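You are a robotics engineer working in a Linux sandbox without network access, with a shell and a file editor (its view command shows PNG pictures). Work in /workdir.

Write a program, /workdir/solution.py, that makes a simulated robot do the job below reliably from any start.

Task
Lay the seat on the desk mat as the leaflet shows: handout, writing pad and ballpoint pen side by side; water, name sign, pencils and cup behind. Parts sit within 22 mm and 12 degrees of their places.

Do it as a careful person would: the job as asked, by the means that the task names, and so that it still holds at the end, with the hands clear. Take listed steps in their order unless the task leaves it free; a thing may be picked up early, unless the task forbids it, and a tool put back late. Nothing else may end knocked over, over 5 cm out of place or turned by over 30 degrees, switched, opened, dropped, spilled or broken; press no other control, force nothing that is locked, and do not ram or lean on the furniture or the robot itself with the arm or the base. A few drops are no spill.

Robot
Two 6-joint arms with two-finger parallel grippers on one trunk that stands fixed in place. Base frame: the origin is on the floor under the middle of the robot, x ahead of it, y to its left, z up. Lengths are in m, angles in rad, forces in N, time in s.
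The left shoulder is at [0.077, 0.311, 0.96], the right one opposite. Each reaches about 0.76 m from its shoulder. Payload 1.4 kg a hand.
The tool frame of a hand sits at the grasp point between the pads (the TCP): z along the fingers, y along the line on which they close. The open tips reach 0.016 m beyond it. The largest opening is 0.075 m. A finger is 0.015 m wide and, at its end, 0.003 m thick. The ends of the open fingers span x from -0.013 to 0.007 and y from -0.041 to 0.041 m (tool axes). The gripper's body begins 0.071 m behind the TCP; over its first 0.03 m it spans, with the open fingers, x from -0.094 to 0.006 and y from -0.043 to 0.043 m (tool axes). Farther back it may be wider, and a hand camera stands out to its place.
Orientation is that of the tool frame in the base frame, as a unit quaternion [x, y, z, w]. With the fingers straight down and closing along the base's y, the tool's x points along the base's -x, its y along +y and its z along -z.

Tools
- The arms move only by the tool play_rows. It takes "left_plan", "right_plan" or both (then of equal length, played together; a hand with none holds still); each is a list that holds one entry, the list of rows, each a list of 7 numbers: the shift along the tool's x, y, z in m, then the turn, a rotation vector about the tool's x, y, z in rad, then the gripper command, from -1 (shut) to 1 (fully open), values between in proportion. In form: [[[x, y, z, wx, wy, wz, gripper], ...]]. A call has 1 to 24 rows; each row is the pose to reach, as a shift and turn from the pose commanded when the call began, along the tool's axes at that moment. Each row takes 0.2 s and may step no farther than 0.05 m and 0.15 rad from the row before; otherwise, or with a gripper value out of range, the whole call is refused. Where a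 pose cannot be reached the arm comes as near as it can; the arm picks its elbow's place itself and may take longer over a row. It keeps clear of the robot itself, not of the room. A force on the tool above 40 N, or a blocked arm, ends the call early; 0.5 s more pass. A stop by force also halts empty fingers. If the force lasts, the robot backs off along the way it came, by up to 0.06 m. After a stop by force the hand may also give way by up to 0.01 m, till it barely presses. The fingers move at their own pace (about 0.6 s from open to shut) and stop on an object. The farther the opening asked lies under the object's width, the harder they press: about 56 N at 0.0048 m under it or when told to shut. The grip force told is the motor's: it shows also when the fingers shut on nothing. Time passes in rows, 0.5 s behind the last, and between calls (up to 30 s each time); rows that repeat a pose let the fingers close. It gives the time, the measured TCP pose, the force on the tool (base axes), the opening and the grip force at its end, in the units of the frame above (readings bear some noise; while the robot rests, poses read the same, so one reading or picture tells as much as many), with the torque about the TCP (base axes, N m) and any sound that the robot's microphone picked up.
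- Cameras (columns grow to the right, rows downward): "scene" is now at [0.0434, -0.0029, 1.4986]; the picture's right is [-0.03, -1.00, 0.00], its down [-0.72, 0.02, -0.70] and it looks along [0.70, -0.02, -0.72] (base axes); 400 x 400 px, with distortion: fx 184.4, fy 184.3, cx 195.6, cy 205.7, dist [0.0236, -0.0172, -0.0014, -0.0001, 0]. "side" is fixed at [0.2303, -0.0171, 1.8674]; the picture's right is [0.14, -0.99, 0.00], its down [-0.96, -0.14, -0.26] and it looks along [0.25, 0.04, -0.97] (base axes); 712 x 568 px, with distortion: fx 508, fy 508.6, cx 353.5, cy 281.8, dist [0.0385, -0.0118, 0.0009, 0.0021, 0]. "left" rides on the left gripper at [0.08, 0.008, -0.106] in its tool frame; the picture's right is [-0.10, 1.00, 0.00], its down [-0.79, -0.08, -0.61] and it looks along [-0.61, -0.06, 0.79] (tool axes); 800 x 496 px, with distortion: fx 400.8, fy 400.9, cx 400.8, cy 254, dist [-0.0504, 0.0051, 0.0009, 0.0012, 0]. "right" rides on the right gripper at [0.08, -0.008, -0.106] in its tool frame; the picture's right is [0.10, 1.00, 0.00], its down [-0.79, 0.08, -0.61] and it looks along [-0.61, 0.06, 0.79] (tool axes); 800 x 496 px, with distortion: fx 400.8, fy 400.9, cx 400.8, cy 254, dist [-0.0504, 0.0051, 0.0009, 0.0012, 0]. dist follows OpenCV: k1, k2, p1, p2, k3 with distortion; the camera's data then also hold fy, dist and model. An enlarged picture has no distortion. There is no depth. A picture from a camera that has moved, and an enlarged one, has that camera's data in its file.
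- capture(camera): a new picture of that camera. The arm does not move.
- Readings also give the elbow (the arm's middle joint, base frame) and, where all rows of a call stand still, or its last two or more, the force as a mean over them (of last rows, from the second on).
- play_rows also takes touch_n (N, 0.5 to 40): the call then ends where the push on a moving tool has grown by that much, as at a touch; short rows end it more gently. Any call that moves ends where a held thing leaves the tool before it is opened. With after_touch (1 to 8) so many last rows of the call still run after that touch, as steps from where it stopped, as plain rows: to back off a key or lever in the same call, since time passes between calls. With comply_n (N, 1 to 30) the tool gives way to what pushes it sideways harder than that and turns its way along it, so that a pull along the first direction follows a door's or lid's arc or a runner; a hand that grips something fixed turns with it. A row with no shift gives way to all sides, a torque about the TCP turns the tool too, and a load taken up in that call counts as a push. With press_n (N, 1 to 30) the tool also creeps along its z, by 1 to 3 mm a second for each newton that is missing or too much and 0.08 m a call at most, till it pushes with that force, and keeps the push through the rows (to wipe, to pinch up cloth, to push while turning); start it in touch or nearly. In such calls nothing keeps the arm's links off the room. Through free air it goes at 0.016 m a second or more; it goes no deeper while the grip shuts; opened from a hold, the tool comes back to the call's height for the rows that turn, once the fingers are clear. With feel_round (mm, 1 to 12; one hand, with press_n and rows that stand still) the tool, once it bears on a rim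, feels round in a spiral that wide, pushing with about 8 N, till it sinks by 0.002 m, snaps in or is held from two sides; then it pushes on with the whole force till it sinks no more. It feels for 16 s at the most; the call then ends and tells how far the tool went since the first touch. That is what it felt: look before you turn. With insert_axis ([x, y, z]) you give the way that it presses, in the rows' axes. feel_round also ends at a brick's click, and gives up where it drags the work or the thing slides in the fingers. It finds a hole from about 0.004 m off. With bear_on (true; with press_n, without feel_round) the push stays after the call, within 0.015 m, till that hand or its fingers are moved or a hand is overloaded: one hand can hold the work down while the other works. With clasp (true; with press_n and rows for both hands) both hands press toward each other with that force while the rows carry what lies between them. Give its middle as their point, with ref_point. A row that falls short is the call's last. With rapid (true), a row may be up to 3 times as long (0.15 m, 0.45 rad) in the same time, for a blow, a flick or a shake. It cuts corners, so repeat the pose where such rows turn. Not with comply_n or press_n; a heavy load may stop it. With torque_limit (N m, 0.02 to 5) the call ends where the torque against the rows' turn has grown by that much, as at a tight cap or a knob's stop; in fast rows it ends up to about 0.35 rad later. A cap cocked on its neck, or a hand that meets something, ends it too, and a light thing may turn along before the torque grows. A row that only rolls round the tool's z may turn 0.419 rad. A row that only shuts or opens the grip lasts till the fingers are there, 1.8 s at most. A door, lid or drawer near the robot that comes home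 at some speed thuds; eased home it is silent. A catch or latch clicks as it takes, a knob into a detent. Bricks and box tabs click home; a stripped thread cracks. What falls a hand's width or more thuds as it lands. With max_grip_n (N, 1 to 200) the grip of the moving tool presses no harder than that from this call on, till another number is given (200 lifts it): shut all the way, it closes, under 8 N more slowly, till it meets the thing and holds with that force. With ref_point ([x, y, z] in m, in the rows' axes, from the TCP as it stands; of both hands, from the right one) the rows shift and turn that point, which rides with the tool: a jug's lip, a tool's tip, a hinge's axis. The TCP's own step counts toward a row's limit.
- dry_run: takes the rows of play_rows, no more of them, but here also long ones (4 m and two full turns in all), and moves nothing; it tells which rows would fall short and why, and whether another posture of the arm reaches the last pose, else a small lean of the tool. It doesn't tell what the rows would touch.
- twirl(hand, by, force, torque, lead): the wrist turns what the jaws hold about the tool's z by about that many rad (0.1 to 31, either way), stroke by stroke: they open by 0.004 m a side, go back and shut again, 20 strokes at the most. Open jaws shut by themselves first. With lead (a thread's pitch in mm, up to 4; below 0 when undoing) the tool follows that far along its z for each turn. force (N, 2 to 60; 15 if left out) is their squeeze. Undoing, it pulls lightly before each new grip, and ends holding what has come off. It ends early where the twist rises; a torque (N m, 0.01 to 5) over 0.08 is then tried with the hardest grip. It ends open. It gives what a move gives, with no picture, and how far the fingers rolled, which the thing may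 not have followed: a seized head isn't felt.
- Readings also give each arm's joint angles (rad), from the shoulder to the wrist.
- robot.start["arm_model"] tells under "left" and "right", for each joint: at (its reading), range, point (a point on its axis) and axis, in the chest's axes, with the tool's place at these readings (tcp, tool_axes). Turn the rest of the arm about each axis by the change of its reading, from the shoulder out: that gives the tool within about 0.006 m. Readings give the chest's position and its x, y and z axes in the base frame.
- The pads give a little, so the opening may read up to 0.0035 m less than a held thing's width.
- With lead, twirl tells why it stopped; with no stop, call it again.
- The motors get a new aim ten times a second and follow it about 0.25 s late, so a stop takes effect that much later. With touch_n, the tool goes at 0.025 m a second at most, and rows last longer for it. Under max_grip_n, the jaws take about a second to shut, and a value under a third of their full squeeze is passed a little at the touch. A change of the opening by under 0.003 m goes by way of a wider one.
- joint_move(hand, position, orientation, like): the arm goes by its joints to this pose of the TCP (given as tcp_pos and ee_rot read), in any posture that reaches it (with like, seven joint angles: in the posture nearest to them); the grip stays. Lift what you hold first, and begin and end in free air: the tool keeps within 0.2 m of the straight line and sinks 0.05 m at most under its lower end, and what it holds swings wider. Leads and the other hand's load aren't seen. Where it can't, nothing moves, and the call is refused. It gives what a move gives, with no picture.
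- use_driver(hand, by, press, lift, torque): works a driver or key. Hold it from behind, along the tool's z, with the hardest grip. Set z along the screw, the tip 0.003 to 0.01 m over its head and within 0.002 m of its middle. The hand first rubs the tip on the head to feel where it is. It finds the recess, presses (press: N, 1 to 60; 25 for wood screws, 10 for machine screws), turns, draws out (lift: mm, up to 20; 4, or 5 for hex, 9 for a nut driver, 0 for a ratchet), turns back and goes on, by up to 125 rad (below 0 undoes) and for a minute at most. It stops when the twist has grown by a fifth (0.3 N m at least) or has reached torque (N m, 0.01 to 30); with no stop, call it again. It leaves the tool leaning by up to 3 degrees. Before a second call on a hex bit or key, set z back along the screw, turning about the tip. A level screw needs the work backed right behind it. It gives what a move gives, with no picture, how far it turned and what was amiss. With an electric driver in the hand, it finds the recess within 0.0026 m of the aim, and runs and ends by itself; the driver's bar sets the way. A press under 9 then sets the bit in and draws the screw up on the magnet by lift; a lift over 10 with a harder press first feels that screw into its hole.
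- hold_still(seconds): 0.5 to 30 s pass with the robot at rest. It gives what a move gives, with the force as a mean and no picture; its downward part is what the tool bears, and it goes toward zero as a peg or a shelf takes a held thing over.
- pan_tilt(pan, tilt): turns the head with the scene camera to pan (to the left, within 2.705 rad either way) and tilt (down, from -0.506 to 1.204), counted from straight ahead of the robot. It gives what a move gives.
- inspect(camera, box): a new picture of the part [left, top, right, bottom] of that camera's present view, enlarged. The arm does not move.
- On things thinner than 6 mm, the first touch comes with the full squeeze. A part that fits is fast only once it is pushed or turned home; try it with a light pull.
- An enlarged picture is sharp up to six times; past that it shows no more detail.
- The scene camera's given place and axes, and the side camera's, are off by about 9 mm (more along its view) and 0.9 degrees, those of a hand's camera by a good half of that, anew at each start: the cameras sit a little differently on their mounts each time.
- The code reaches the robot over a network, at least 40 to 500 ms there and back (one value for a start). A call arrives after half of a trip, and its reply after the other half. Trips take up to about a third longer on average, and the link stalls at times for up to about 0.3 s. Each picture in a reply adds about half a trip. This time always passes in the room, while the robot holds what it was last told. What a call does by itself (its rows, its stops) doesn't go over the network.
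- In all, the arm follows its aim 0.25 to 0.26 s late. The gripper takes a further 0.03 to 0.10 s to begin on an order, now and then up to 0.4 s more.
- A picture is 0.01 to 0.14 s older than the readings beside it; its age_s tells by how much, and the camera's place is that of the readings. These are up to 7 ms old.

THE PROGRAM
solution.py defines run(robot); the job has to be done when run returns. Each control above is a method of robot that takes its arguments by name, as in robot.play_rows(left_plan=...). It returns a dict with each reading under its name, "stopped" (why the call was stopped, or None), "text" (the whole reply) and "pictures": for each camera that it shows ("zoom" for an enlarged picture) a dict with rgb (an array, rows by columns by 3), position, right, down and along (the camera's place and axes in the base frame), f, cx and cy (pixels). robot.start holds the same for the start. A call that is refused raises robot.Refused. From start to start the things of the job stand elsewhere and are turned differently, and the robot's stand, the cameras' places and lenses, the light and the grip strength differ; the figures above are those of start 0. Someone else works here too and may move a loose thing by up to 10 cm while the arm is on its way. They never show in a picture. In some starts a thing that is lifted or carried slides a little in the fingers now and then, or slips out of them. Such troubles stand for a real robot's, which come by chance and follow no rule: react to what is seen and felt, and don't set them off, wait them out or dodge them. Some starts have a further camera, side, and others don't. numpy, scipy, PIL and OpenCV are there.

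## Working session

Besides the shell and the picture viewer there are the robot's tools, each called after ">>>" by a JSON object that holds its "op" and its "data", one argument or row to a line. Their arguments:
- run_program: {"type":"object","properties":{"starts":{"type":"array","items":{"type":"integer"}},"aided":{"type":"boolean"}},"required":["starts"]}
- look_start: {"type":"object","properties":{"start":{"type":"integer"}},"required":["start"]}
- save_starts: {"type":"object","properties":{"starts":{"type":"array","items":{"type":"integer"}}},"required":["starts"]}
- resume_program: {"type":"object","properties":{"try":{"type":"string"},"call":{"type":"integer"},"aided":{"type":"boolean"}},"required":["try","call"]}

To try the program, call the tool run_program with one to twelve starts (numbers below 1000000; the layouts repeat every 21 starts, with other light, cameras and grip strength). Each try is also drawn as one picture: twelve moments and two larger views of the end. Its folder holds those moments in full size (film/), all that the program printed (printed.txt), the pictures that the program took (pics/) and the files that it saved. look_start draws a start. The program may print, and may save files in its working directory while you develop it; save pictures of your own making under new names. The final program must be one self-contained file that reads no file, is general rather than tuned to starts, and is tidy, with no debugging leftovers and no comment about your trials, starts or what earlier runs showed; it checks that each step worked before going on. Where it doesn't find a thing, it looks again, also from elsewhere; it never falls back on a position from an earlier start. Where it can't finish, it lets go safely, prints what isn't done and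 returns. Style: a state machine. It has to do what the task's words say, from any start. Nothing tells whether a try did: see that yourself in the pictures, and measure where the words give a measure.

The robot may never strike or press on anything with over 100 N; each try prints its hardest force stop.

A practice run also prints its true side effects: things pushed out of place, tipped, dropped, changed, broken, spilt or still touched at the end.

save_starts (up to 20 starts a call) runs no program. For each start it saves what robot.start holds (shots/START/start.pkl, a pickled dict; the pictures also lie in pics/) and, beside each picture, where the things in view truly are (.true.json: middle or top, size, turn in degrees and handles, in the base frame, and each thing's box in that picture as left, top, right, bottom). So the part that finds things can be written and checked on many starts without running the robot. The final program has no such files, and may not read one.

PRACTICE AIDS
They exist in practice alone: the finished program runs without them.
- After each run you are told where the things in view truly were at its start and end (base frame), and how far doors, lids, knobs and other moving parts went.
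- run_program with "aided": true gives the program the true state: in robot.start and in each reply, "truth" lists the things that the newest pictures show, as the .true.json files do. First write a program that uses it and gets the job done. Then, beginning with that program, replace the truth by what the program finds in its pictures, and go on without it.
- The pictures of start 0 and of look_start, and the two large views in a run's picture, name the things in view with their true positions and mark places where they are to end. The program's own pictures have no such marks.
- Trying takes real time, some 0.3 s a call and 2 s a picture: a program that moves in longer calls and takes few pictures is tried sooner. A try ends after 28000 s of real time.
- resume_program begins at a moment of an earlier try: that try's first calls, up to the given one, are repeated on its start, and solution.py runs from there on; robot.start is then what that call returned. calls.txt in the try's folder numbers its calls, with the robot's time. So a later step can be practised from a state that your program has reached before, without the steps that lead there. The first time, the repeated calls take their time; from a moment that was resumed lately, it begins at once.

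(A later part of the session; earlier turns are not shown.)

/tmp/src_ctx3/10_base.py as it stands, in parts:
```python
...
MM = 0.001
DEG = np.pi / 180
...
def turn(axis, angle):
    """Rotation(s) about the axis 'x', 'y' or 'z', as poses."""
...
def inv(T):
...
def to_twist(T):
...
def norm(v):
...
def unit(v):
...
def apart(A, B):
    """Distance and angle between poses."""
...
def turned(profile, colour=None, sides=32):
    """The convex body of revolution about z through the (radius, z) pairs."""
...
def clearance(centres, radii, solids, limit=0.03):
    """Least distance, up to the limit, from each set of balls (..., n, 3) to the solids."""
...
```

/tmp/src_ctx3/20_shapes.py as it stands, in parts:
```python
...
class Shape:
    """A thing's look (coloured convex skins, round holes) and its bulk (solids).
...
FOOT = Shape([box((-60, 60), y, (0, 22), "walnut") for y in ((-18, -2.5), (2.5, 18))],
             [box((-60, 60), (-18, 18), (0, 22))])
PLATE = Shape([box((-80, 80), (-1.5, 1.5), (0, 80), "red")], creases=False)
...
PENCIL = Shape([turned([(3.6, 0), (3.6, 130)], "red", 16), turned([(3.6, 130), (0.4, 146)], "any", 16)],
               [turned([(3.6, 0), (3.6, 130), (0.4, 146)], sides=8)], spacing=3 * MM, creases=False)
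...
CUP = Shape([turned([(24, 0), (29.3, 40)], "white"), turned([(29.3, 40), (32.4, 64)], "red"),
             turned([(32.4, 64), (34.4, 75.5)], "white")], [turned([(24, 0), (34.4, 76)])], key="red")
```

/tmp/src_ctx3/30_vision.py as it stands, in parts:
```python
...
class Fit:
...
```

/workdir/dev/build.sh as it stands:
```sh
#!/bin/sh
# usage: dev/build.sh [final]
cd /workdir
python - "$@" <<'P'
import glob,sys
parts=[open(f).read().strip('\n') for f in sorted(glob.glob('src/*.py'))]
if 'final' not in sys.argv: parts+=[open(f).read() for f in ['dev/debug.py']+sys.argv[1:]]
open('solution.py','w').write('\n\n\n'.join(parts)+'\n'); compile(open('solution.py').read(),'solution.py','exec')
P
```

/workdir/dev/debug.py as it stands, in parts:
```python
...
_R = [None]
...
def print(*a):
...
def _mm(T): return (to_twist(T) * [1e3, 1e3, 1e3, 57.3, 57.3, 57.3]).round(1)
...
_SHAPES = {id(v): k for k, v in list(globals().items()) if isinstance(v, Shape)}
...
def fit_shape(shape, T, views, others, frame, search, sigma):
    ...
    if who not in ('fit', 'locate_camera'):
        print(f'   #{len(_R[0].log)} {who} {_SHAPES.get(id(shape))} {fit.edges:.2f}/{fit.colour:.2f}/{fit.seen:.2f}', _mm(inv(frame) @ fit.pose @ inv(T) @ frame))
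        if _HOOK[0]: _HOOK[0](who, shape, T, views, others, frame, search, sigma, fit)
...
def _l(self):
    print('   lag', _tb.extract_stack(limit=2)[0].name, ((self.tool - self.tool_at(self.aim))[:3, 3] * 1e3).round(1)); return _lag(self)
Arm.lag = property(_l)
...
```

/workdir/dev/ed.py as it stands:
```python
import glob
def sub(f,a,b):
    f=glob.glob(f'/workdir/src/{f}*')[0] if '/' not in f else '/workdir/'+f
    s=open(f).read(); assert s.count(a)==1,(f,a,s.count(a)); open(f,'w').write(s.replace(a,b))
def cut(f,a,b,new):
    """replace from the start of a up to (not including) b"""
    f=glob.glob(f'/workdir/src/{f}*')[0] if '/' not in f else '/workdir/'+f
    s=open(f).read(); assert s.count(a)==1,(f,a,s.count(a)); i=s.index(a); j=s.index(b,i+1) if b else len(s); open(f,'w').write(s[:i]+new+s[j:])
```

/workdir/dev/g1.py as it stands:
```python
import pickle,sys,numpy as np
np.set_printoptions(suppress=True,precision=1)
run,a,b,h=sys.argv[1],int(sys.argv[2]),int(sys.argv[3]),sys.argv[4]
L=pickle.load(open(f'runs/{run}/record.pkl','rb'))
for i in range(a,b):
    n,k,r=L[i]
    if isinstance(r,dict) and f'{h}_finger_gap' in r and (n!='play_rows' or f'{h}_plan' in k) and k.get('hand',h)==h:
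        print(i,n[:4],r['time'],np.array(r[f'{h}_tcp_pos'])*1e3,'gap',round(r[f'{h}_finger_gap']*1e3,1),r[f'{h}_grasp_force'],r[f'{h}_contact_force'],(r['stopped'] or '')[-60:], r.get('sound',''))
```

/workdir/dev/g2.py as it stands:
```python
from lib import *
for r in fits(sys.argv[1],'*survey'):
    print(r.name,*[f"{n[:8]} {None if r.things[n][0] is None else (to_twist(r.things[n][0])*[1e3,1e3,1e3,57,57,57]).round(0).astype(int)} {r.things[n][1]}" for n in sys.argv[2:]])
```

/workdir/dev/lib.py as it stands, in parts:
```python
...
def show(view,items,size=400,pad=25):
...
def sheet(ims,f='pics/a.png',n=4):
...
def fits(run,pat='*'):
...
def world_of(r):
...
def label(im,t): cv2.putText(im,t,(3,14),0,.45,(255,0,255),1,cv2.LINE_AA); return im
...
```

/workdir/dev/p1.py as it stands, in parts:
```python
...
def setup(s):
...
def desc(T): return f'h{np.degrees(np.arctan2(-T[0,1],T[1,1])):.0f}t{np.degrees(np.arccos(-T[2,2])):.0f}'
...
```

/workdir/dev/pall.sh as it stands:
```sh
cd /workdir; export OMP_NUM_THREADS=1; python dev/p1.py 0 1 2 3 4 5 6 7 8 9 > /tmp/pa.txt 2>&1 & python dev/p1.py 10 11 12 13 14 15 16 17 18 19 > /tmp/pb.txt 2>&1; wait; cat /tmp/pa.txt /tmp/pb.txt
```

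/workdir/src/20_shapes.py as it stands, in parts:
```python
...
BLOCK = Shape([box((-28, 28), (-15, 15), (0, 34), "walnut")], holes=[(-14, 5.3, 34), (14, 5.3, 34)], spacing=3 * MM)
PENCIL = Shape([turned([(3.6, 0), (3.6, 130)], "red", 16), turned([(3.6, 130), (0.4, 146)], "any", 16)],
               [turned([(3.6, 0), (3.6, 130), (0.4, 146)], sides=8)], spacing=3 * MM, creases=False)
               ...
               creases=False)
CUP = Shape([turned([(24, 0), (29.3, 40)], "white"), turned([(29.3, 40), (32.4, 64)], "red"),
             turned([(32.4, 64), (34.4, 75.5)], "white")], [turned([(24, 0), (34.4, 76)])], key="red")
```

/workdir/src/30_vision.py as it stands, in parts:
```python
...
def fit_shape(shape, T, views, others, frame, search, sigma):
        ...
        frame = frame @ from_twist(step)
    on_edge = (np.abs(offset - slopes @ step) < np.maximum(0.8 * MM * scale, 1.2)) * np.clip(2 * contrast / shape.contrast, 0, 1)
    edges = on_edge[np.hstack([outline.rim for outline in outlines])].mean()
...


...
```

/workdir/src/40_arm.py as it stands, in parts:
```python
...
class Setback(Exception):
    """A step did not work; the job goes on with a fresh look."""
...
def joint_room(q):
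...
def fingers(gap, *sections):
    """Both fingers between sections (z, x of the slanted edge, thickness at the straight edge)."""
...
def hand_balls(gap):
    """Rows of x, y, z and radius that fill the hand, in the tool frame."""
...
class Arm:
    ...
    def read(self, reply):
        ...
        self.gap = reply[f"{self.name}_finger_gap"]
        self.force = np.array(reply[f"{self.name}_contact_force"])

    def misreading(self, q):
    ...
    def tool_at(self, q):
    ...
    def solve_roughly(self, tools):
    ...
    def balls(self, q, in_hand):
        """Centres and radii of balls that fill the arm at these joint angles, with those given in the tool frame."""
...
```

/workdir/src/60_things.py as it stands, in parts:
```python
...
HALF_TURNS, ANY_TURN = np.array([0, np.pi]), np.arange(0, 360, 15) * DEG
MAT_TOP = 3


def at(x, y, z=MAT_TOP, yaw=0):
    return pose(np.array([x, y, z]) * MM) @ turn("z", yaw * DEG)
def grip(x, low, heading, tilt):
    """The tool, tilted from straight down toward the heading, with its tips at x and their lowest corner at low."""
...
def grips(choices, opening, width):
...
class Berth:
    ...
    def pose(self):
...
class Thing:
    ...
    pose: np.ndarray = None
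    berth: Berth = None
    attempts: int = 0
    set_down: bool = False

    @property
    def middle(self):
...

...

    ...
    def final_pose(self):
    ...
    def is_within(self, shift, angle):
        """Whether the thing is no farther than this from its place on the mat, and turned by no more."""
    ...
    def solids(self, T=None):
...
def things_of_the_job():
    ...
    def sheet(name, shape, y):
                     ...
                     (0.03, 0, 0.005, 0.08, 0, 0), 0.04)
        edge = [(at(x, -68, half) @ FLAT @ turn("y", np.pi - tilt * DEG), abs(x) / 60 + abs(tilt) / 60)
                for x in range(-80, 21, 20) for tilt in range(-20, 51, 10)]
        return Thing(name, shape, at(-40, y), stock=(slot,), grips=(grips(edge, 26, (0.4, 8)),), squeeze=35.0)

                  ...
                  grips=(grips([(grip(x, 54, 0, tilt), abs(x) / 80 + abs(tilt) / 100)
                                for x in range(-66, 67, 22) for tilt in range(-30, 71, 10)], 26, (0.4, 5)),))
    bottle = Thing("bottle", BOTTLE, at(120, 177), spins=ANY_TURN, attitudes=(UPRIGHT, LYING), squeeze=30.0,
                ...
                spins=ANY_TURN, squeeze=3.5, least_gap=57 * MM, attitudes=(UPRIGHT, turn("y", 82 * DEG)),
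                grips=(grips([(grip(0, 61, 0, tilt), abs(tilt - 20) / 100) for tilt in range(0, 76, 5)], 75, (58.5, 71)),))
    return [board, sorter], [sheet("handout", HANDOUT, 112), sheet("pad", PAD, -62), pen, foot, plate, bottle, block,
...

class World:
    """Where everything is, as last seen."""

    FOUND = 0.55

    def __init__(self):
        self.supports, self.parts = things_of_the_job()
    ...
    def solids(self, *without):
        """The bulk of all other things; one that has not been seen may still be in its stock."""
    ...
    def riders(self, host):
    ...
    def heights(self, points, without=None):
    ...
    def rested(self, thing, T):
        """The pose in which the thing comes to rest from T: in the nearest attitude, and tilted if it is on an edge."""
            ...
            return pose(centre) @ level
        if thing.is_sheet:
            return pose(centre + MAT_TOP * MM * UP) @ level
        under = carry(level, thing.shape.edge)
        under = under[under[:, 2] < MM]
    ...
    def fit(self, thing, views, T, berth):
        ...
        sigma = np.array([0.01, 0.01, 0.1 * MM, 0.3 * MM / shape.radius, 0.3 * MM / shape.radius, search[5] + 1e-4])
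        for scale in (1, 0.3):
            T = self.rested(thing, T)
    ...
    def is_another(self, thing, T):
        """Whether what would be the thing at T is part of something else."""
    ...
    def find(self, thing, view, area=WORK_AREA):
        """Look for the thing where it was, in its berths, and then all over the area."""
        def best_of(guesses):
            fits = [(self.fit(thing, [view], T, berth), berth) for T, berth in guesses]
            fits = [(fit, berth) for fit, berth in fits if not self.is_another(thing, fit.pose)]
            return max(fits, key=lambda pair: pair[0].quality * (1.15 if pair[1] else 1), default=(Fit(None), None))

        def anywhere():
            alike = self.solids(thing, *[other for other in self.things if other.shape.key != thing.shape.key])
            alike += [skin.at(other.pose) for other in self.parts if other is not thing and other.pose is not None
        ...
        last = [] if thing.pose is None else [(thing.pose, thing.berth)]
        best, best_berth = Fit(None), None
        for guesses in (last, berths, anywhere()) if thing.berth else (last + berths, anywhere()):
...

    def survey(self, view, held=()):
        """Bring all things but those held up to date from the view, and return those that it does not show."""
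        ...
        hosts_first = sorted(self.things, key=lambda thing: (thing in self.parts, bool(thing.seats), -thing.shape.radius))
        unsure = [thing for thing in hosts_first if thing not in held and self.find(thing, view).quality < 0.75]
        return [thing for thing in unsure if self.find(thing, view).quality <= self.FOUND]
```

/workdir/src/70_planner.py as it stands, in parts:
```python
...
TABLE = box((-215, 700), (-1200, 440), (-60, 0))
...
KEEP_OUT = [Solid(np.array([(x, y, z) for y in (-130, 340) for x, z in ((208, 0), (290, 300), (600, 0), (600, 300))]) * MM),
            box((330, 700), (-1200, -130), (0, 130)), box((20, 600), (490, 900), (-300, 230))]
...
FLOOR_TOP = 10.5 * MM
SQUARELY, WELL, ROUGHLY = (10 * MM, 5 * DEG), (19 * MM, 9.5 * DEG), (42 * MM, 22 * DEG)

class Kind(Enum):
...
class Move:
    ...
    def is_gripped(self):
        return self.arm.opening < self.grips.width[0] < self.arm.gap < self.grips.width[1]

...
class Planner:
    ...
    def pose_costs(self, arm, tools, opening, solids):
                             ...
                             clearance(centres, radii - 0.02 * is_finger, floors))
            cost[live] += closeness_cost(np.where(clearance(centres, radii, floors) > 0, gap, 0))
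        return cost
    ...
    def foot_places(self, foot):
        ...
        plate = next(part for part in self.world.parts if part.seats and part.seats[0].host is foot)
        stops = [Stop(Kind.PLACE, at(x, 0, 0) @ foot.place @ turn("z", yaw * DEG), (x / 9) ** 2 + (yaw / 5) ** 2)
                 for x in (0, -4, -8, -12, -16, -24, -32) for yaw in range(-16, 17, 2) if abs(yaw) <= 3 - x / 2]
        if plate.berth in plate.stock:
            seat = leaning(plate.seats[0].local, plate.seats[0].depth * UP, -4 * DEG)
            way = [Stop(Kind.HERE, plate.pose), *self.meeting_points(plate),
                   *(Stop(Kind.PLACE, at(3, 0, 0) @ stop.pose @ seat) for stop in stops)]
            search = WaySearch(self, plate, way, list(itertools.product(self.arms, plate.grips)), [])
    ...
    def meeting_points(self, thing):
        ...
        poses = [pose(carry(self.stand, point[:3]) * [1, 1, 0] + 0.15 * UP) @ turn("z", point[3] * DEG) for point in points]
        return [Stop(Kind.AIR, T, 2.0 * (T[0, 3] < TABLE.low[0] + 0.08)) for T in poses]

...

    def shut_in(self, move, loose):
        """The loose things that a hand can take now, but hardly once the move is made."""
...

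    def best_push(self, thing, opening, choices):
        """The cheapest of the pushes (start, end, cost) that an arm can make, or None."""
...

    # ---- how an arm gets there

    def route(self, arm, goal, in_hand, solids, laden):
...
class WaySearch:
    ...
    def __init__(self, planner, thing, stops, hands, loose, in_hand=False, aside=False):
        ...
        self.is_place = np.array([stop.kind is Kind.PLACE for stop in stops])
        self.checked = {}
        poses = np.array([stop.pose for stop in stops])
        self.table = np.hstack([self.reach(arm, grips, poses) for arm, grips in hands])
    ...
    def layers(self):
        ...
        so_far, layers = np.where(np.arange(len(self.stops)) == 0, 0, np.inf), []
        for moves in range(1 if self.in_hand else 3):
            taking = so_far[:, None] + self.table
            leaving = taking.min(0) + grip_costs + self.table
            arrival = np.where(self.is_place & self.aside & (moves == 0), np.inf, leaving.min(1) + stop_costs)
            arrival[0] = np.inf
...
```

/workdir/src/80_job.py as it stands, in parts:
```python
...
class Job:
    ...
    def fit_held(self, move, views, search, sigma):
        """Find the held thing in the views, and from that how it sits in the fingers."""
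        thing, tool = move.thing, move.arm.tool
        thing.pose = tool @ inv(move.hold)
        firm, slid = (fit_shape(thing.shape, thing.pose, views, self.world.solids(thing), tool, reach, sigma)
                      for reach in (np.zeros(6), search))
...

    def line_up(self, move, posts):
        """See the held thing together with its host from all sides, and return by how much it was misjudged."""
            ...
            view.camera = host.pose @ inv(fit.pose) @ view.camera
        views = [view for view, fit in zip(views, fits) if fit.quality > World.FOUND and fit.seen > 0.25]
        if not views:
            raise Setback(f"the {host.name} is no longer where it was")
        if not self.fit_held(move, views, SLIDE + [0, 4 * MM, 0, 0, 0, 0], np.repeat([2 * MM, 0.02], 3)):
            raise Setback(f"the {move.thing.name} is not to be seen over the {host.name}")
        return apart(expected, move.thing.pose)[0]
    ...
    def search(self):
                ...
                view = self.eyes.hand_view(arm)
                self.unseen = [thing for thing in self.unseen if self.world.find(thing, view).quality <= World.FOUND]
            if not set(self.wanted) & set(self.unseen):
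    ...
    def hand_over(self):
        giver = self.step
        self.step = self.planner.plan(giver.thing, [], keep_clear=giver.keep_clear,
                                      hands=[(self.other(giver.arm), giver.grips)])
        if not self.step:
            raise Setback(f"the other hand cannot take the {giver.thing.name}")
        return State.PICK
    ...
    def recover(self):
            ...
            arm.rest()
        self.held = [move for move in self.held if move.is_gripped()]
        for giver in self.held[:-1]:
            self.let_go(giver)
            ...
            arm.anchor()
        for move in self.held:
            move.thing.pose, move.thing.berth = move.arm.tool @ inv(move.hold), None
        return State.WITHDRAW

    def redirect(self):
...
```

```bash
cd /workdir && python - <<'E'
import sys; sys.path.insert(0,'dev')
from ed import *
cut('20','CUP = Shape(','','''CUP = Shape([turned([(23.4, 0), (29.4, 42.5)], "white"), turned([(29.4, 42.5), (32.4, 64)], "red"),
             turned([(32.4, 64), (33.9, 74.5)], "white")], [turned([(24, 0), (34.4, 76)])], key="red")
''')
sub('20','turned([(3.6, 0), (3.6, 130)], "red", 16), turned([(3.6, 130), (0.4, 146)], "any", 16)','turned([(3.2, 0), (3.2, 131)], "red", 16), turned([(3.2, 131), (0.4, 147)], "any", 16)')
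sub('30','np.maximum(0.8 * MM * scale, 1.2))','np.maximum(MM * scale, 1.6))')
sub('40','''        self.force = np.array(reply[f"{self.name}_contact_force"])
''','''        self.squeeze = reply[f"{self.name}_grasp_force"]
''')
sub('70','return self.arm.opening < self.grips.width[0] < self.arm.gap < self.grips.width[1]','return self.grips.width[0] < self.arm.gap < self.grips.width[1] and self.arm.squeeze > 1.1')
sub('60','75, (58.5, 71))','75, (55, 71))')
E
grep -n "\.force" src/*.py; cat > dev/g5.py <<'E'
from lib import *
for run in ('014_start44','014_start45','014_start56'):
    r=list(fits(run,'*genexpr*PLATE'))[1]; W,arms,P=world_of(r); p=W.parts[4]; p.pose=r.pose
    stops=[Stop(Kind.HERE,p.pose)]+P.places(p); S=WaySearch(P,p,stops,[(arms[0],p.grips[0])],[])
    print(run,'foot',to_twist(W.parts[3].pose)*[1e3,1e3,1e3,57,57,57],'reach',np.isfinite(S.table).sum(1))
    for i in range(len(stops)): S.check(i)
    print('checked',np.isfinite(S.table).sum(1),np.isfinite(S.table+S.table[0]).sum(1))
    S=WaySearch(P,p,stops,[(arms[1],p.grips[0])],[])
    for i in range(len(stops)): S.check(i)
    print('right',np.isfinite(S.table).sum(1),[(k//11*22-66,k%11*10-30) for k in np.flatnonzero(np.isfinite(S.table[1:]).any(0))])
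E
python dev/g5.py
```

```text
014_start44 foot [104.88  53.4    2.99   0.07   0.05  79.86] reach [60  0  0  0  0  0]
checked [0 0 0 0 0 0] [0 0 0 0 0 0]
right [26  0  2  0  2  0] [(np.int64(-66), np.int64(70)), (np.int64(-44), np.int64(70))]
014_start45 foot [112.07  54.67   3.     0.1    0.1   83.24] reach [62  0  0  0  0  0]
checked [0 0 0 0 0 0] [0 0 0 0 0 0]
right [23  2  3  2  4  0] [(np.int64(-66), np.int64(60)), (np.int64(-66), np.int64(70)), (np.int64(-44), np.int64(60)), (np.int64(-44), np.int64(70))]
014_start56 foot [110.47  58.39   2.99  -0.09   0.04 -95.18] reach [42  0  0  0  0  0]
checked [0 0 0 0 0 0] [0 0 0 0 0 0]
right [26  2  1  3  0  4] [(np.int64(-66), np.int64(60)), (np.int64(-66), np.int64(70)), (np.int64(-44), np.int64(60)), (np.int64(-44), np.int64(70))]
```

```bash
cd /workdir && python - <<'E'
import sys; sys.path.insert(0,'dev')
from ed import *
sub('70','''    berth: Berth = None

    @property
    def lift''','''    berth: Berth = None
    giver: Arm = None       # the arm that brings the thing, where the other one takes it over

    @property
    def lift''')
sub('70','return [Stop(Kind.AIR, T, 2.0 * (T[0, 3] < TABLE.low[0] + 0.08)) for T in poses]','return [Stop(Kind.AIR, T, 2.0 * (T[0, 3] < TABLE.low[0] + 0.08), giver=arm) for T in poses for arm in self.arms]')
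sub('70','''        self.checked = {}
''','''        gives = np.array([[stop.giver is arm for arm, _, _ in self.columns] for stop in stops if stop.giver], bool)
        self.cannot_take, self.cannot_bring = np.zeros((2, len(stops), len(self.columns)))
        in_air = [stop.kind is Kind.AIR for stop in stops]
        if any(in_air):
            self.cannot_take[in_air], self.cannot_bring[in_air] = np.where(gives, np.inf, 0), np.where(gives, 0, np.inf)
        self.checked = {}
''')
sub('70','taking = so_far[:, None] + self.table\n','taking = so_far[:, None] + self.table + self.cannot_take\n')
sub('70','leaving = taking.min(0) + grip_costs + self.table\n','leaving = taking.min(0) + grip_costs + self.table + self.cannot_bring\n')
E
cat > dev/g5.py <<'E'
from lib import *
r=list(fits('014_start45','*genexpr*PLATE'))[1]; W,arms,P=world_of(r); p=W.parts[4]; p.pose=r.pose
print(to_twist(inv(p.pose)@arms[1].tool))
g=p.grips[0]; tools=p.pose@turn('z',np.pi)@g.tools[:22]
q=arms[0].solve_roughly(tools); c,rad=arms[0].balls(q,hand_balls(g.opening)); print(joint_room(q)); print(clearance(c,rad,arms[1].solids())*1e3)
E
python dev/g5.py
```

```text
[-0.03  0.    0.06  0.    2.19  0.01]
[-0.24 -0.13 -0.05  0.01  0.04  0.06  0.06  0.04 -0.02 -0.16 -0.44 -0.4  -0.24 -0.11 -0.02  0.03  0.07  0.1   0.1   0.06 -0.04 -0.28]
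[-46.07 -31.85 -24.19 -13.49  -1.03  12.4   22.15  30.    30.    30.    30.   -59.95 -44.01 -33.43 -23.47 -15.38  -8.17   4.3   16.93  30.    30.    30.  ]
```

```bash
cd /workdir && python - <<'E'
import sys; sys.path.insert(0,'dev')
from ed import *
cut('70','        gives = np.array(','        self.checked = {}','''        gives = np.array([[stop.giver is arm for arm, _, _ in self.columns] for stop in stops])
        in_air = np.array([[stop.kind is Kind.AIR] for stop in stops])
        self.cannot_take, self.cannot_bring = np.where([gives, in_air & ~gives], np.inf, 0)
''')
E
sh dev/pall.sh | sed 's/ASIDE [-0-9,]*/A/g' | grep -o "^== [0-9]* [^]]*\]\|foot:[LR] [-y][^|]*\|plate:[^|]*\|PUSH[^|]*\|\*\*[^*]*\*\*\|NOROUTE" | tr '\n' ' ' | sed 's/==/\n/g'
```

```text
 0 [0.56 0.08] foot:L -17,0 y10 lean13  plate:R AIR -125,-115  plate:L lean6  PUSH foot:L h-0t38  
 1 [0.46 0.03] foot:L -4,0 y-2  plate:R lean3  
 2 [ 0.56 -0.03] foot:R -17,0 y-8 lean18  plate:R AIR -125,-15  plate:R lean3  PUSH foot:L h-0t44  
 3 [0.51 0.03] foot:R -15,1 y-6 lean18  plate:R lean3  **foot FAIL** 
 4 [ 0.41 -0.08] foot:L y-0  plate:R  
 5 [ 0.51 -0.03] foot:R -9,0 y-4 lean13  plate:R lean6  
 6 [ 0.51 -0.03] foot:R -5,0 y-4 lean18  plate:R lean6  
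 7 [0.46 0.08] foot:L y2  plate:R AIR -95,-35  plate:L  
 8 [0.46 0.12] foot:L y2  plate:R AIR -95,-85  plate:L  
 9 [ 0.56 -0.08] PUSH foot:L h11t50  foot:L -19,-1 y8 lean18  plate:R AIR -125,35  plate:L lean3  PUSH foot:R h-0t44  
 10 [0.56 0.08] PUSH foot:L h-46t54  foot:L -21,-1 y10 lean13  plate:R AIR -125,-115  plate:L lean6  PUSH foot:L h-0t46  
 11 [0.51 0.08] foot:L -8,0 y4 lean7  plate:R AIR -75,-35  plate:L lean3  
 12 [0.46 0.08] foot:L -8,0 y-2  plate:R AIR -95,-35  plate:L  
 13 [ 0.46 -0.03] foot:R -3,0 y-2 lean7  plate:R lean3  
 14 [0.51 0.03] PUSH foot:L h41t40  foot:L -13,0 y-4 lean13  plate:R lean6  PUSH foot:L h-0t44  
 15 [ 0.41 -0.03] foot:R y0  plate:R  
 16 [ 0.46 -0.03] foot:L -7,0 y-0 lean7  plate:R AIR -95,65  plate:L  
 17 [0.51 0.03] foot:L -25,0 y0 lean18  plate:R AIR -75,15  plate:R  PUSH foot:L h-0t44  
 18 [0.51 0.03] foot:L -9,0 y-6 lean18  plate:R lean6  PUSH foot:L h-0t44  
 19 [ 0.46 -0.03] foot:R y-2 lean7  plate:R  
```

```bash
cd /workdir && cat > dev/g6.py <<'E'
from lib import *
import collections
D=collections.defaultdict(list); prev=None
for r in fits(sys.argv[1],'*_[A-Z]*'):
    if r.shape is None: continue
    f=fit_shape(r.shape,r.T,r.views,r.others,r.frame,r.search,r.sigma); k=r.name[9:]+str(len(r.views)>1)[0]
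    if 'genexpr' in k:
        if prev is None: prev=f; continue
        f=max(f,prev,key=lambda f:f.quality); prev=None
    if f.seen>.25: D[k].append((f.quality,f.edges,f.colour))
for k,v in sorted(D.items()):
    v=np.array(v); print(k,len(v),*[np.percentile(v[:,i],[0,20,50]) for i in range(3)])
E
python dev/g6.py '014*' | sed 's/0\././g'
```

```text
<genexpr>_BLOCKF 5 [.94 .95 .96] [1. 1. 1.] [.89 .89 .92]
<genexpr>_BOTTLEF 6 [.69 .73 .74] [.79 .84 .86] [.57 .71 .83]
<genexpr>_CUPF 7 [.37 .46 .61] [.48 .58 .77] [.59 .59 .67]
<genexpr>_CUPT 5 [.53 .61 .63] [.59 .67 .7 ] [.81 .82 .83]
<genexpr>_FOOTF 9 [.79 .82 .85] [.86 .88 .95] [.65 .75 .84]
<genexpr>_HANDOUTF 5 [.93 .93 .94] [.99 .99 1.  ] [.87 .88 .88]
<genexpr>_HOLDERF 8 [.62 .67 .8 ] [.74 .82 .87] [.65 .68 .74]
<genexpr>_PADF 5 [.67 .76 .81] [.71 .79 .84] [.9  .92 .93]
<genexpr>_PENCILF 2 [.18 .18 .18] [.31 .33 .36] [.2  .22 .26]
<genexpr>_PENCILT 20 [.11 .26 .74] [.25 .48 .89] [.2  .32 .73]
<genexpr>_PENF 8 [.73 .76 .81] [.95 .95 .98] [.55 .62 .68]
<genexpr>_PLATEF 41 [.82 .9  .93] [.88 .96 .99] [.86 .87 .88]
<genexpr>_PLATET 2 [.84 .86 .88] [.91 .92 .95] [.87 .87 .87]
sight_BLOCKF 60 [.53 .7  .8 ] [.58 .8  .92] [.63 .75 .83]
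sight_BOTTLEF 6 [.67 .72 .75] [.71 .77 .86] [.67 .88 .89]
sight_CUPF 4 [.51 .63 .77] [.62 .73 .86] [.69 .75 .8 ]
sight_FOOTF 26 [.59 .81 .87] [.86 .93 .96] [.44 .73 .81]
sight_HANDOUTF 7 [.42 .83 .84] [.82 .86 .87] [.25 .91 .91]
sight_HOLDERF 42 [.45 .55 .63] [.63 .72 .78] [.45 .51 .67]
sight_PADF 5 [.59 .76 .86] [.83 .84 .89] [.5  .8  .92]
sight_PENCILF 12 [.28 .52 .8 ] [.36 .58 .84] [.58 .83 .91]
sight_PENF 8 [.82 .85 .89] [.94 .95 .96] [.76 .78 .83]
sight_PLATEF 18 [.26 .47 .73] [.71 .77 .84] [.13 .36 .83]
sight_SORTERF 60 [.37 .46 .62] [.57 .63 .78] [.35 .49 .76]
```

```bash
cd /workdir && cat > dev/g3.py <<'E'
from lib import *
ims=[]
R=list(fits('014_start51','*genexpr*CUP'))
for r in (R[1],R[3]):
    f=fit_shape(r.shape,r.T,r.views,r.others,r.frame,r.search,r.sigma); print(f.edges,len(r.views))
    for v in r.views: ims.append(label(show(v,[(r.shape,f.pose,r.others)],370),r.name))
for r in list(fits('014_start[45][56]','*genexpr*CUP'))[1::2]:
    f=fit_shape(r.shape,r.T,r.views,r.others,r.frame,r.search,r.sigma); print(f.edges,len(r.views))
    for v in r.views: ims.append(label(show(v,[(r.shape,f.pose,r.others)],370),r.name))
sheet(ims[:8],n=4)
E
python dev/g3.py
```

```text
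0.7723150507929358 3
0.7694149387497751 1
0.7873095621665319 1
0.8683213756996252 1
```

View /workdir/pics/a.png

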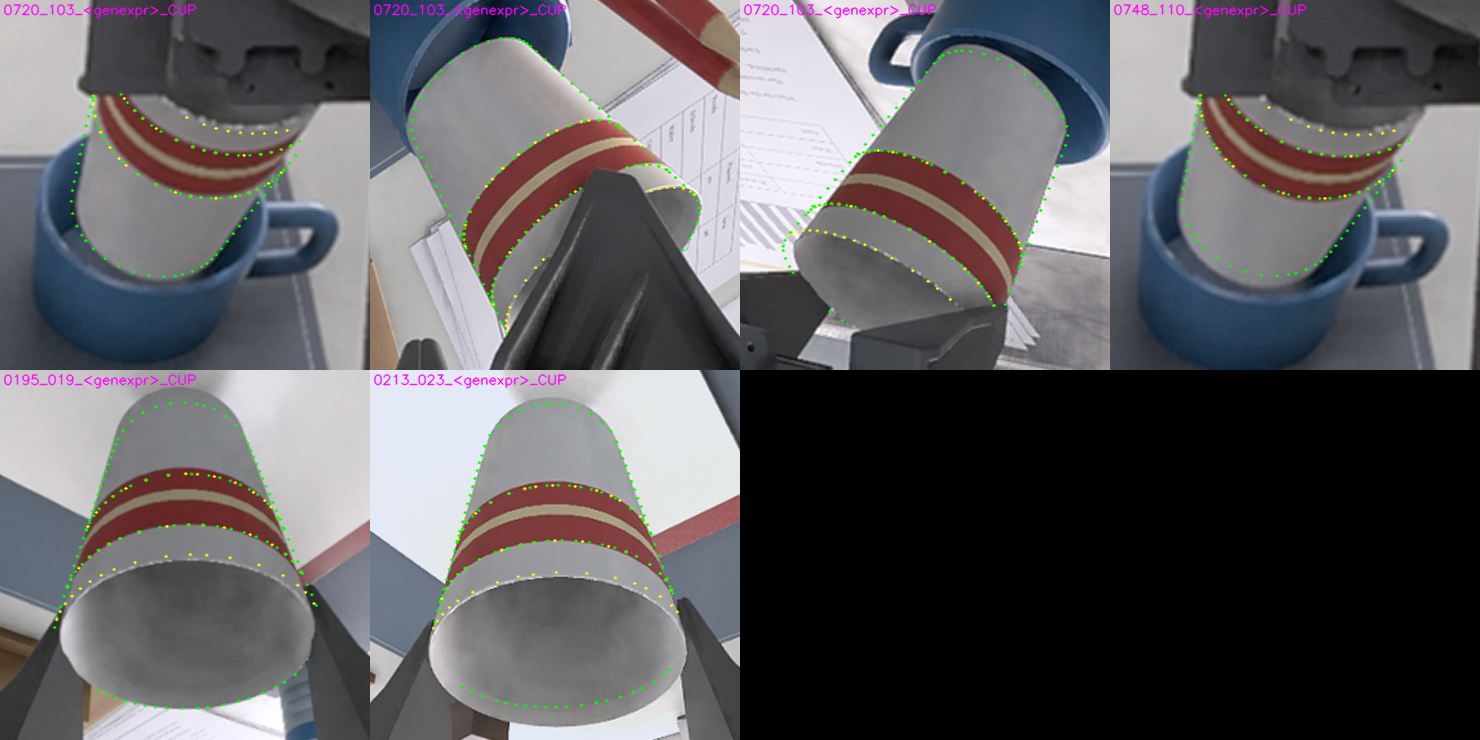

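```bash
cd /workdir && python - <<'E'
import sys; sys.path.insert(0,'dev')
from ed import *
# berth prior
cut('60','        def best_of(guesses):','        def anywhere():','''        def best_of(guesses):
            fits = [(self.fit(thing, [view], T, berth), berth) for T, berth in guesses]
            fits = [(fit.quality + BERTH_BONUS * bool(berth), fit.pose, berth) for fit, berth in fits
                    if not self.is_another(thing, fit.pose)]
            return max(fits, key=lambda found: found[0], default=(0, None, None))

''')
cut('60','        best, best_berth = Fit(None), None','    def survey','''        quality = 0
        for guesses in (last, berths, anywhere()) if thing.berth else (last + berths, anywhere()):
            found = best_of(guesses)
            if found[0] > quality + 0.05:
                quality, T, berth = found
            if quality > SURE:
                break
        if quality > FOUND:
            thing.pose, thing.berth = self.rested(thing, T) if thing.is_sheet and not berth else T, berth
        return quality

''')
sub('60','''"""Look for the thing where it was, in its berths, and then all over the area."""''','''"""Look for the thing where it was, in its berths, and then all over the area. Tell how well it was seen."""''')
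sub('60','''self.find(thing, view).quality < 0.75]
        return [thing for thing in unsure if self.find(thing, view).quality <= self.FOUND]''','''self.find(thing, view) < 0.75]
        return [thing for thing in unsure if self.find(thing, view) <= FOUND]''')
sub('60','''    FOUND = 0.55

''','')
sub('60','MAT_TOP = 3\n','''MAT_TOP = 3
GLIMPSED, FOUND, SURE = 0.42, 0.56, 0.68        # qualities of a fit
BERTH_BONUS = 0.13                              # from one side, a standing pencil looks much like a lying one
''')
sub('60','at(x, -68, half)','at(x, -63, half)')
sub('60','grips=(grips(edge, 26, (0.4, 8)),), squeeze=35.0)','grips=(grips(edge, 26, (1, 8)),), squeeze=35.0,\n                     yaws=np.arange(-80, 81, 10) * DEG)')
sub('60','26, (0.4, 5))','26, (0.8, 5))')
sub('60','''        for scale in (1, 0.3):''','''        if thing.is_sheet:
            sigma[2:5] = MM, 0.01, 0.01
        for scale in (1, 0.3):''')
sub('80','self.world.find(thing, view).quality <= World.FOUND','self.world.find(thing, view) <= FOUND')
cut('80','        firm, slid = (fit_shape','    def line_up','''        others = self.world.solids(thing)
        best = fit_shape(thing.shape, thing.pose, views, others, tool, np.zeros(6), sigma)
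        for swing in (0, -0.35, 0.35, -0.7, 0.7):
            fit = fit_shape(thing.shape, tool @ turn("y", swing) @ inv(move.hold), views, others, tool, search, sigma)
            if fit.quality > max(best.quality + 0.08, SURE if swing else 0):
                best = fit
            if best.quality > FOUND:
                break
        if best.quality > GLIMPSED:
            thing.pose, move.hold = best.pose, inv(best.pose) @ tool
        return best.quality

''')
sub('80','"""Find the held thing in the views, and from that how it sits in the fingers."""','"""Find the held thing in the views, and from that how it sits in the fingers. Tell how well it was seen."""')
sub('80','fit.quality > World.FOUND and fit.seen > 0.25]','fit.quality > GLIMPSED and fit.seen > 0.25]')
sub('80','''        if not self.fit_held(move, views, SLIDE + [0, 4 * MM, 0, 0, 0, 0], np.repeat([2 * MM, 0.02], 3)):
''','''        quality = self.fit_held(move, views, SLIDE + [0, 4 * MM, 0, 0, 0, 0], np.repeat([2 * MM, 0.02], 3))
        if quality < FOUND and move.thing.shape is PENCIL:
''')
# hand-over
cut('80','        self.step = self.planner.plan(giver.thing','        if not self.step:\n            raise Setback(f"the other','''        self.step = self.planner.plan(giver.thing, [], keep_clear=giver.keep_clear, hands=[(self.other(giver.arm), giver.grips)])
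''')
sub('70','for moves in range(1 if self.in_hand else 3):','for moves in range(1 if self.in_hand else 2 if self.thing.shape is PLATE else 3):')
cut('70','        stops = [Stop(Kind.PLACE, at(x, 0, 0) @ foot.place','        if plate.berth in plate.stock:','''        offsets = [(x, yaw) for x in (0, -4, -8, -12, -16, -24, -32) for yaw in range(-16, 17, 2) if abs(yaw) <= 3 - x / 2]
        offsets += itertools.product((-6, -16), (-24, -19, -14, 14, 19, 24))
        stops = [Stop(Kind.PLACE, at(x, 0, 0) @ foot.place @ turn("z", yaw * DEG),
                      (x / 9) ** 2 + (yaw / 5) ** 2 if x > -20 and abs(yaw) < 11 else 15 + abs(yaw) / 8) for x, yaw in offsets]
        margin = 7 if foot.set_down else 4
''')
sub('70','Stop(Kind.PLACE, at(3, 0, 0) @ stop.pose @ seat)','Stop(Kind.PLACE, at(margin, 0, 0) @ stop.pose @ seat)')
sub('70','(42 * MM, 22 * DEG)','(42 * MM, 29 * DEG)')
cut('70','    def shut_in(self','    def best_push','''    def ease(self, thing, loose):
        """The cost of the best grip on the thing where it is, once the loose things are out of the way."""
        search = WaySearch(self, thing, [Stop(Kind.HERE, thing.pose)], list(itertools.product(self.arms, thing.grips)), loose)
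        search.check(0)
        return np.min(search.table[0] - BLOCKER_COST * search.checked[0][1].sum(1))

    def shut_in(self, move, loose):
        """The loose things that a hand can take now, but hardly once the move is made."""
        thing = move.thing
        if move.end.kind is Kind.ASIDE or thing.is_sheet:
            return []
        others = [other for other in loose if other is not thing]
        near = [other for other in others if norm(other.middle - thing.final_pose[:3, 3]) < 0.25]
        before = [self.ease(other, others) for other in near]
        thing.pose = thing.final_pose
        after = [self.ease(other, others) for other in near]
        thing.pose = move.start.pose
        return [other for other, now, then in zip(near, before, after) if then > max(now + 1.5, 2.5)]

    def under_sheets(self, loose):
        """The loose things that stand where the sheets go."""
        places = [solid for part in self.world.parts if part.is_sheet for solid in part.solids(part.place)]
        return [other for other in loose if clearance(carry(other.pose, other.shape.edge), 4 * MM, places) < 0]

    def next_step(self, to_do):
        """The next Move or Push toward laying the first of the parts. It may be one that gets another out of the way."""
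        thing, keep_clear, parts = to_do[0], [], self.world.parts
        loose = [part for part in to_do if part.pose is not None and not part.berth and not part.is_sheet]
        if thing.shape is FOOT and self.world.riders(thing):
            push = thing.is_within(*ROUGHLY) and self.squaring_push(thing)
            if push or thing.is_within(*WELL):
                return push
        while True:
            blockers = self.under_sheets(loose) if thing.is_sheet else self.world.riders(thing)
            room = thing.solids() + thing.solids(thing.final_pose)
            if not blockers:
                if thing.is_sheet and not thing.berth:
                    return self.sliding_push(thing)
                move = self.plan(thing, loose, [part for part in parts[:parts.index(thing)] if part in to_do], keep_clear)
                if not move:
                    return self.way_round(thing, loose)
                blockers, room = move.blockers or self.shut_in(move, loose), move.room_needed()
                if not blockers:
                    return move
            loose = [part for part in loose if part is not thing]
            thing, keep_clear = blockers[0], keep_clear + room

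    def way_round(self, thing, loose):
        """What may help a thing for which there is no move: turning it to hand, or setting the plate's foot anew."""
        if np.isinf(self.ease(thing, loose)):
            return self.turning_push(thing)
        if thing.shape is PLATE and thing.berth in thing.stock:
            return self.next_step([thing.seats[0].host, thing, *loose])
        return None

''')
sub('70','''    # ---- how an arm gets there
''','''    def sliding_push(self, sheet):
        """Shut fingers on its edge slide a sheet that lies flat, and so cannot be taken, toward its place."""
        count, step, half = 1500, 5 * MM, sheet.shape.corners.max(0) * [1, 1, 0]
        sides = turn("z", self.random.integers(4, size=count) * np.pi / 2)
        inward, along = sides[:, :3, 0], sides[:, :3, 1]
        contacts = half * (along * self.random.uniform(-0.8, 0.8, (count, 1)) - inward)
        ways = (sheet.pose @ sides @ turn("z", self.random.uniform(-0.6, 0.6, count)))[:, :3, 0]
        T, holds, poses, misses = np.tile(sheet.pose, (count, 1, 1)), True, [], []
        for _ in range(24):
            levers, normals = (np.einsum("nij,nj->ni", T[:, :3, :3], vectors) for vectors in (contacts, inward))
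            spins = np.cross(levers, ways) / (0.29 * half @ half + norm(levers)[:, None] ** 2)
            drifts = ways - np.cross(spins, levers)
            holds &= np.sum(unit(drifts) * normals, 1) > np.cos(0.4)
            T = pose(step * drifts) @ T @ turn("z", step * spins[:, 2])
            poses.append(T)
            misses.append(np.where(holds, norm(carry(T, sheet.shape.corners) - carry(sheet.place, sheet.shape.corners)).mean(1), np.inf))
        others = [solid for solid in self.world.solids(sheet) + KEEP_OUT if clearance(carry(sheet.pose, sheet.shape.edge), 0, [solid]) > 0]
        choices = []
        for k in np.argsort(np.min(misses, 0))[np.r_[:30, 30:400:10]]:
            steps, contact = np.argmin(np.array(misses)[:, k]), carry(sheet.pose, contacts[k]) * [1, 1, 0]
            path = contact + np.outer(np.linspace(-12 * MM, (steps + 0.5) * step, 8), ways[k])
            floors = self.world.heights(path, sheet)
            low = max(floors.max(), self.world.heights(sheet.middle[None], sheet)[0]) / MM + 2 * (floors.max() > floors[0])
            if clearance(carry(poses[steps][k], sheet.shape.edge), 0, others) > 0:
                for heading, tilt in itertools.product(range(-90, 91, 30), (0, 20, 40)):
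                    tool = grip(0, low, heading, tilt)
                    choices.append((pose(path[0]) @ tool, pose(path[-1]) @ tool,
                                    misses[steps][k] / 0.008 + np.ptp(floors) / 0.002 + tilt / 40))
        return self.best_push(sheet, 0.0, choices) if choices else None

    # ---- how an arm gets there
''')
sub('70','np.where(clearance(centres, radii, floors) > 0, gap, 0)','np.where(clearance(centres, radii, floors) > -0.8 * MM, gap, 0)')
sub('80','''        self.held = [move for move in self.held if move.is_gripped()]
''','''        for move in self.held:
            move.thing.pose, move.thing.berth = self.world.rested(move.thing, move.arm.tool @ inv(move.hold)), None
        self.held = [move for move in self.held if move.is_gripped()]
''')
sub('80','''            move.thing.pose, move.thing.berth = move.arm.tool @ inv(move.hold), None
        return State.WITHDRAW''','''            move.thing.pose = move.arm.tool @ inv(move.hold)
        return State.WITHDRAW''')
E
grep -n "World.FOUND" src/*.py dev/debug.py; cat > dev/p2.py <<'E'
from p1 import *
for s,k,off in ((10,0,(20,-50,-7)),(0,0,(40,-170,30)),(4,0,(-60,30,-50)),(2,1,(30,-40,20)),(15,0,(0,0,15))):
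    W,arms,P,m=setup(s); t=W.parts[k]
    for o in W.parts[3:]:
        if not o.berth: o.pose=None
    for o in W.parts[:k]: o.pose,o.berth=o.place,None
    t.berth=None; t.pose=t.place@at(off[0],off[1],0,off[2]); out=''; t0=time.time()
    for i in range(8):
        if t.is_within(*WELL): break
        p=P.sliding_push(t)
        if not p: out+='NONE'; break
        a,b=(carry(T,(0,0,.008))*[1,1,0] for T in (p.start,p.end)); w=unit(b-a); c=carry(inv(t.pose),a+.012*w)*[1,1,0]
        for _ in range(int((norm(b-a)-.0095)/.001)):
            r=t.pose[:3,:3]@c; om=np.cross(r,w)/(.0048+r@r); t.pose=pose(.001*(w-np.cross(om,r)))@t.pose@turn('z',.001*om[2])
        out+=f'{p.arm.name[0]}{desc(p.start)} {(to_twist(inv(t.place)@t.pose)*[1e3,1e3,0,0,0,57])[[0,1,5]].round()} '
    print(s,off,out,round(time.time()-t0))
E
python dev/p2.py
```

```text
10 (20, -50, -7) lh-30t20 [10.  3. -2.]  0
0 (40, -170, 30) lh-30t40 [ 14. -58.  15.] lh-30t20 [ 3. -4. -1.]  0
4 (-60, 30, -50) rh90t0 [-13.  -8. -18.] rh30t0 [-8.  5. -3.]  1
2 (30, -40, 20) rh-90t0 [ 9.  8. -1.]  0
15 (0, 0, 15) lh-60t0 [-3. 10.  4.]  0
```

```bash
cd /workdir && python - <<'E'
import sys; sys.path.insert(0,'dev')
from ed import *
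sub('80','''            thing.pose, move.hold = best.pose, inv(best.pose) @ tool
''','''            turned_by = apart(thing.pose, best.pose)[1]
            thing.pose, move.hold = best.pose, inv(best.pose) @ tool
            if turned_by > 11 * DEG:
                raise Setback(f"the {thing.name} has turned in the fingers")
''')
sub('dev/debug.py',"print(f'   #{len(_R[0].log)} {who} {_SHAPES.get(id(shape))} {fit.edges:.2f}/{fit.colour:.2f}/{fit.seen:.2f}', _mm(inv(frame) @ fit.pose @ inv(T) @ frame))","print(f'  #{len(_R[0].log)} {who} {_SHAPES.get(id(shape))} {fit.edges*100:.0f}/{fit.colour*100:.0f}/{fit.seen*100:.0f}', *_mm(inv(frame) @ fit.pose @ inv(T) @ frame).round().astype(int))")
sub('dev/debug.py',"((self.tool - self.tool_at(self.aim))[:3, 3] * 1e3).round(1))","*((self.tool - self.tool_at(self.aim))[:3, 3] * 1e3).round(1))")
E
sh dev/build.sh
```

```text
(no output)
```

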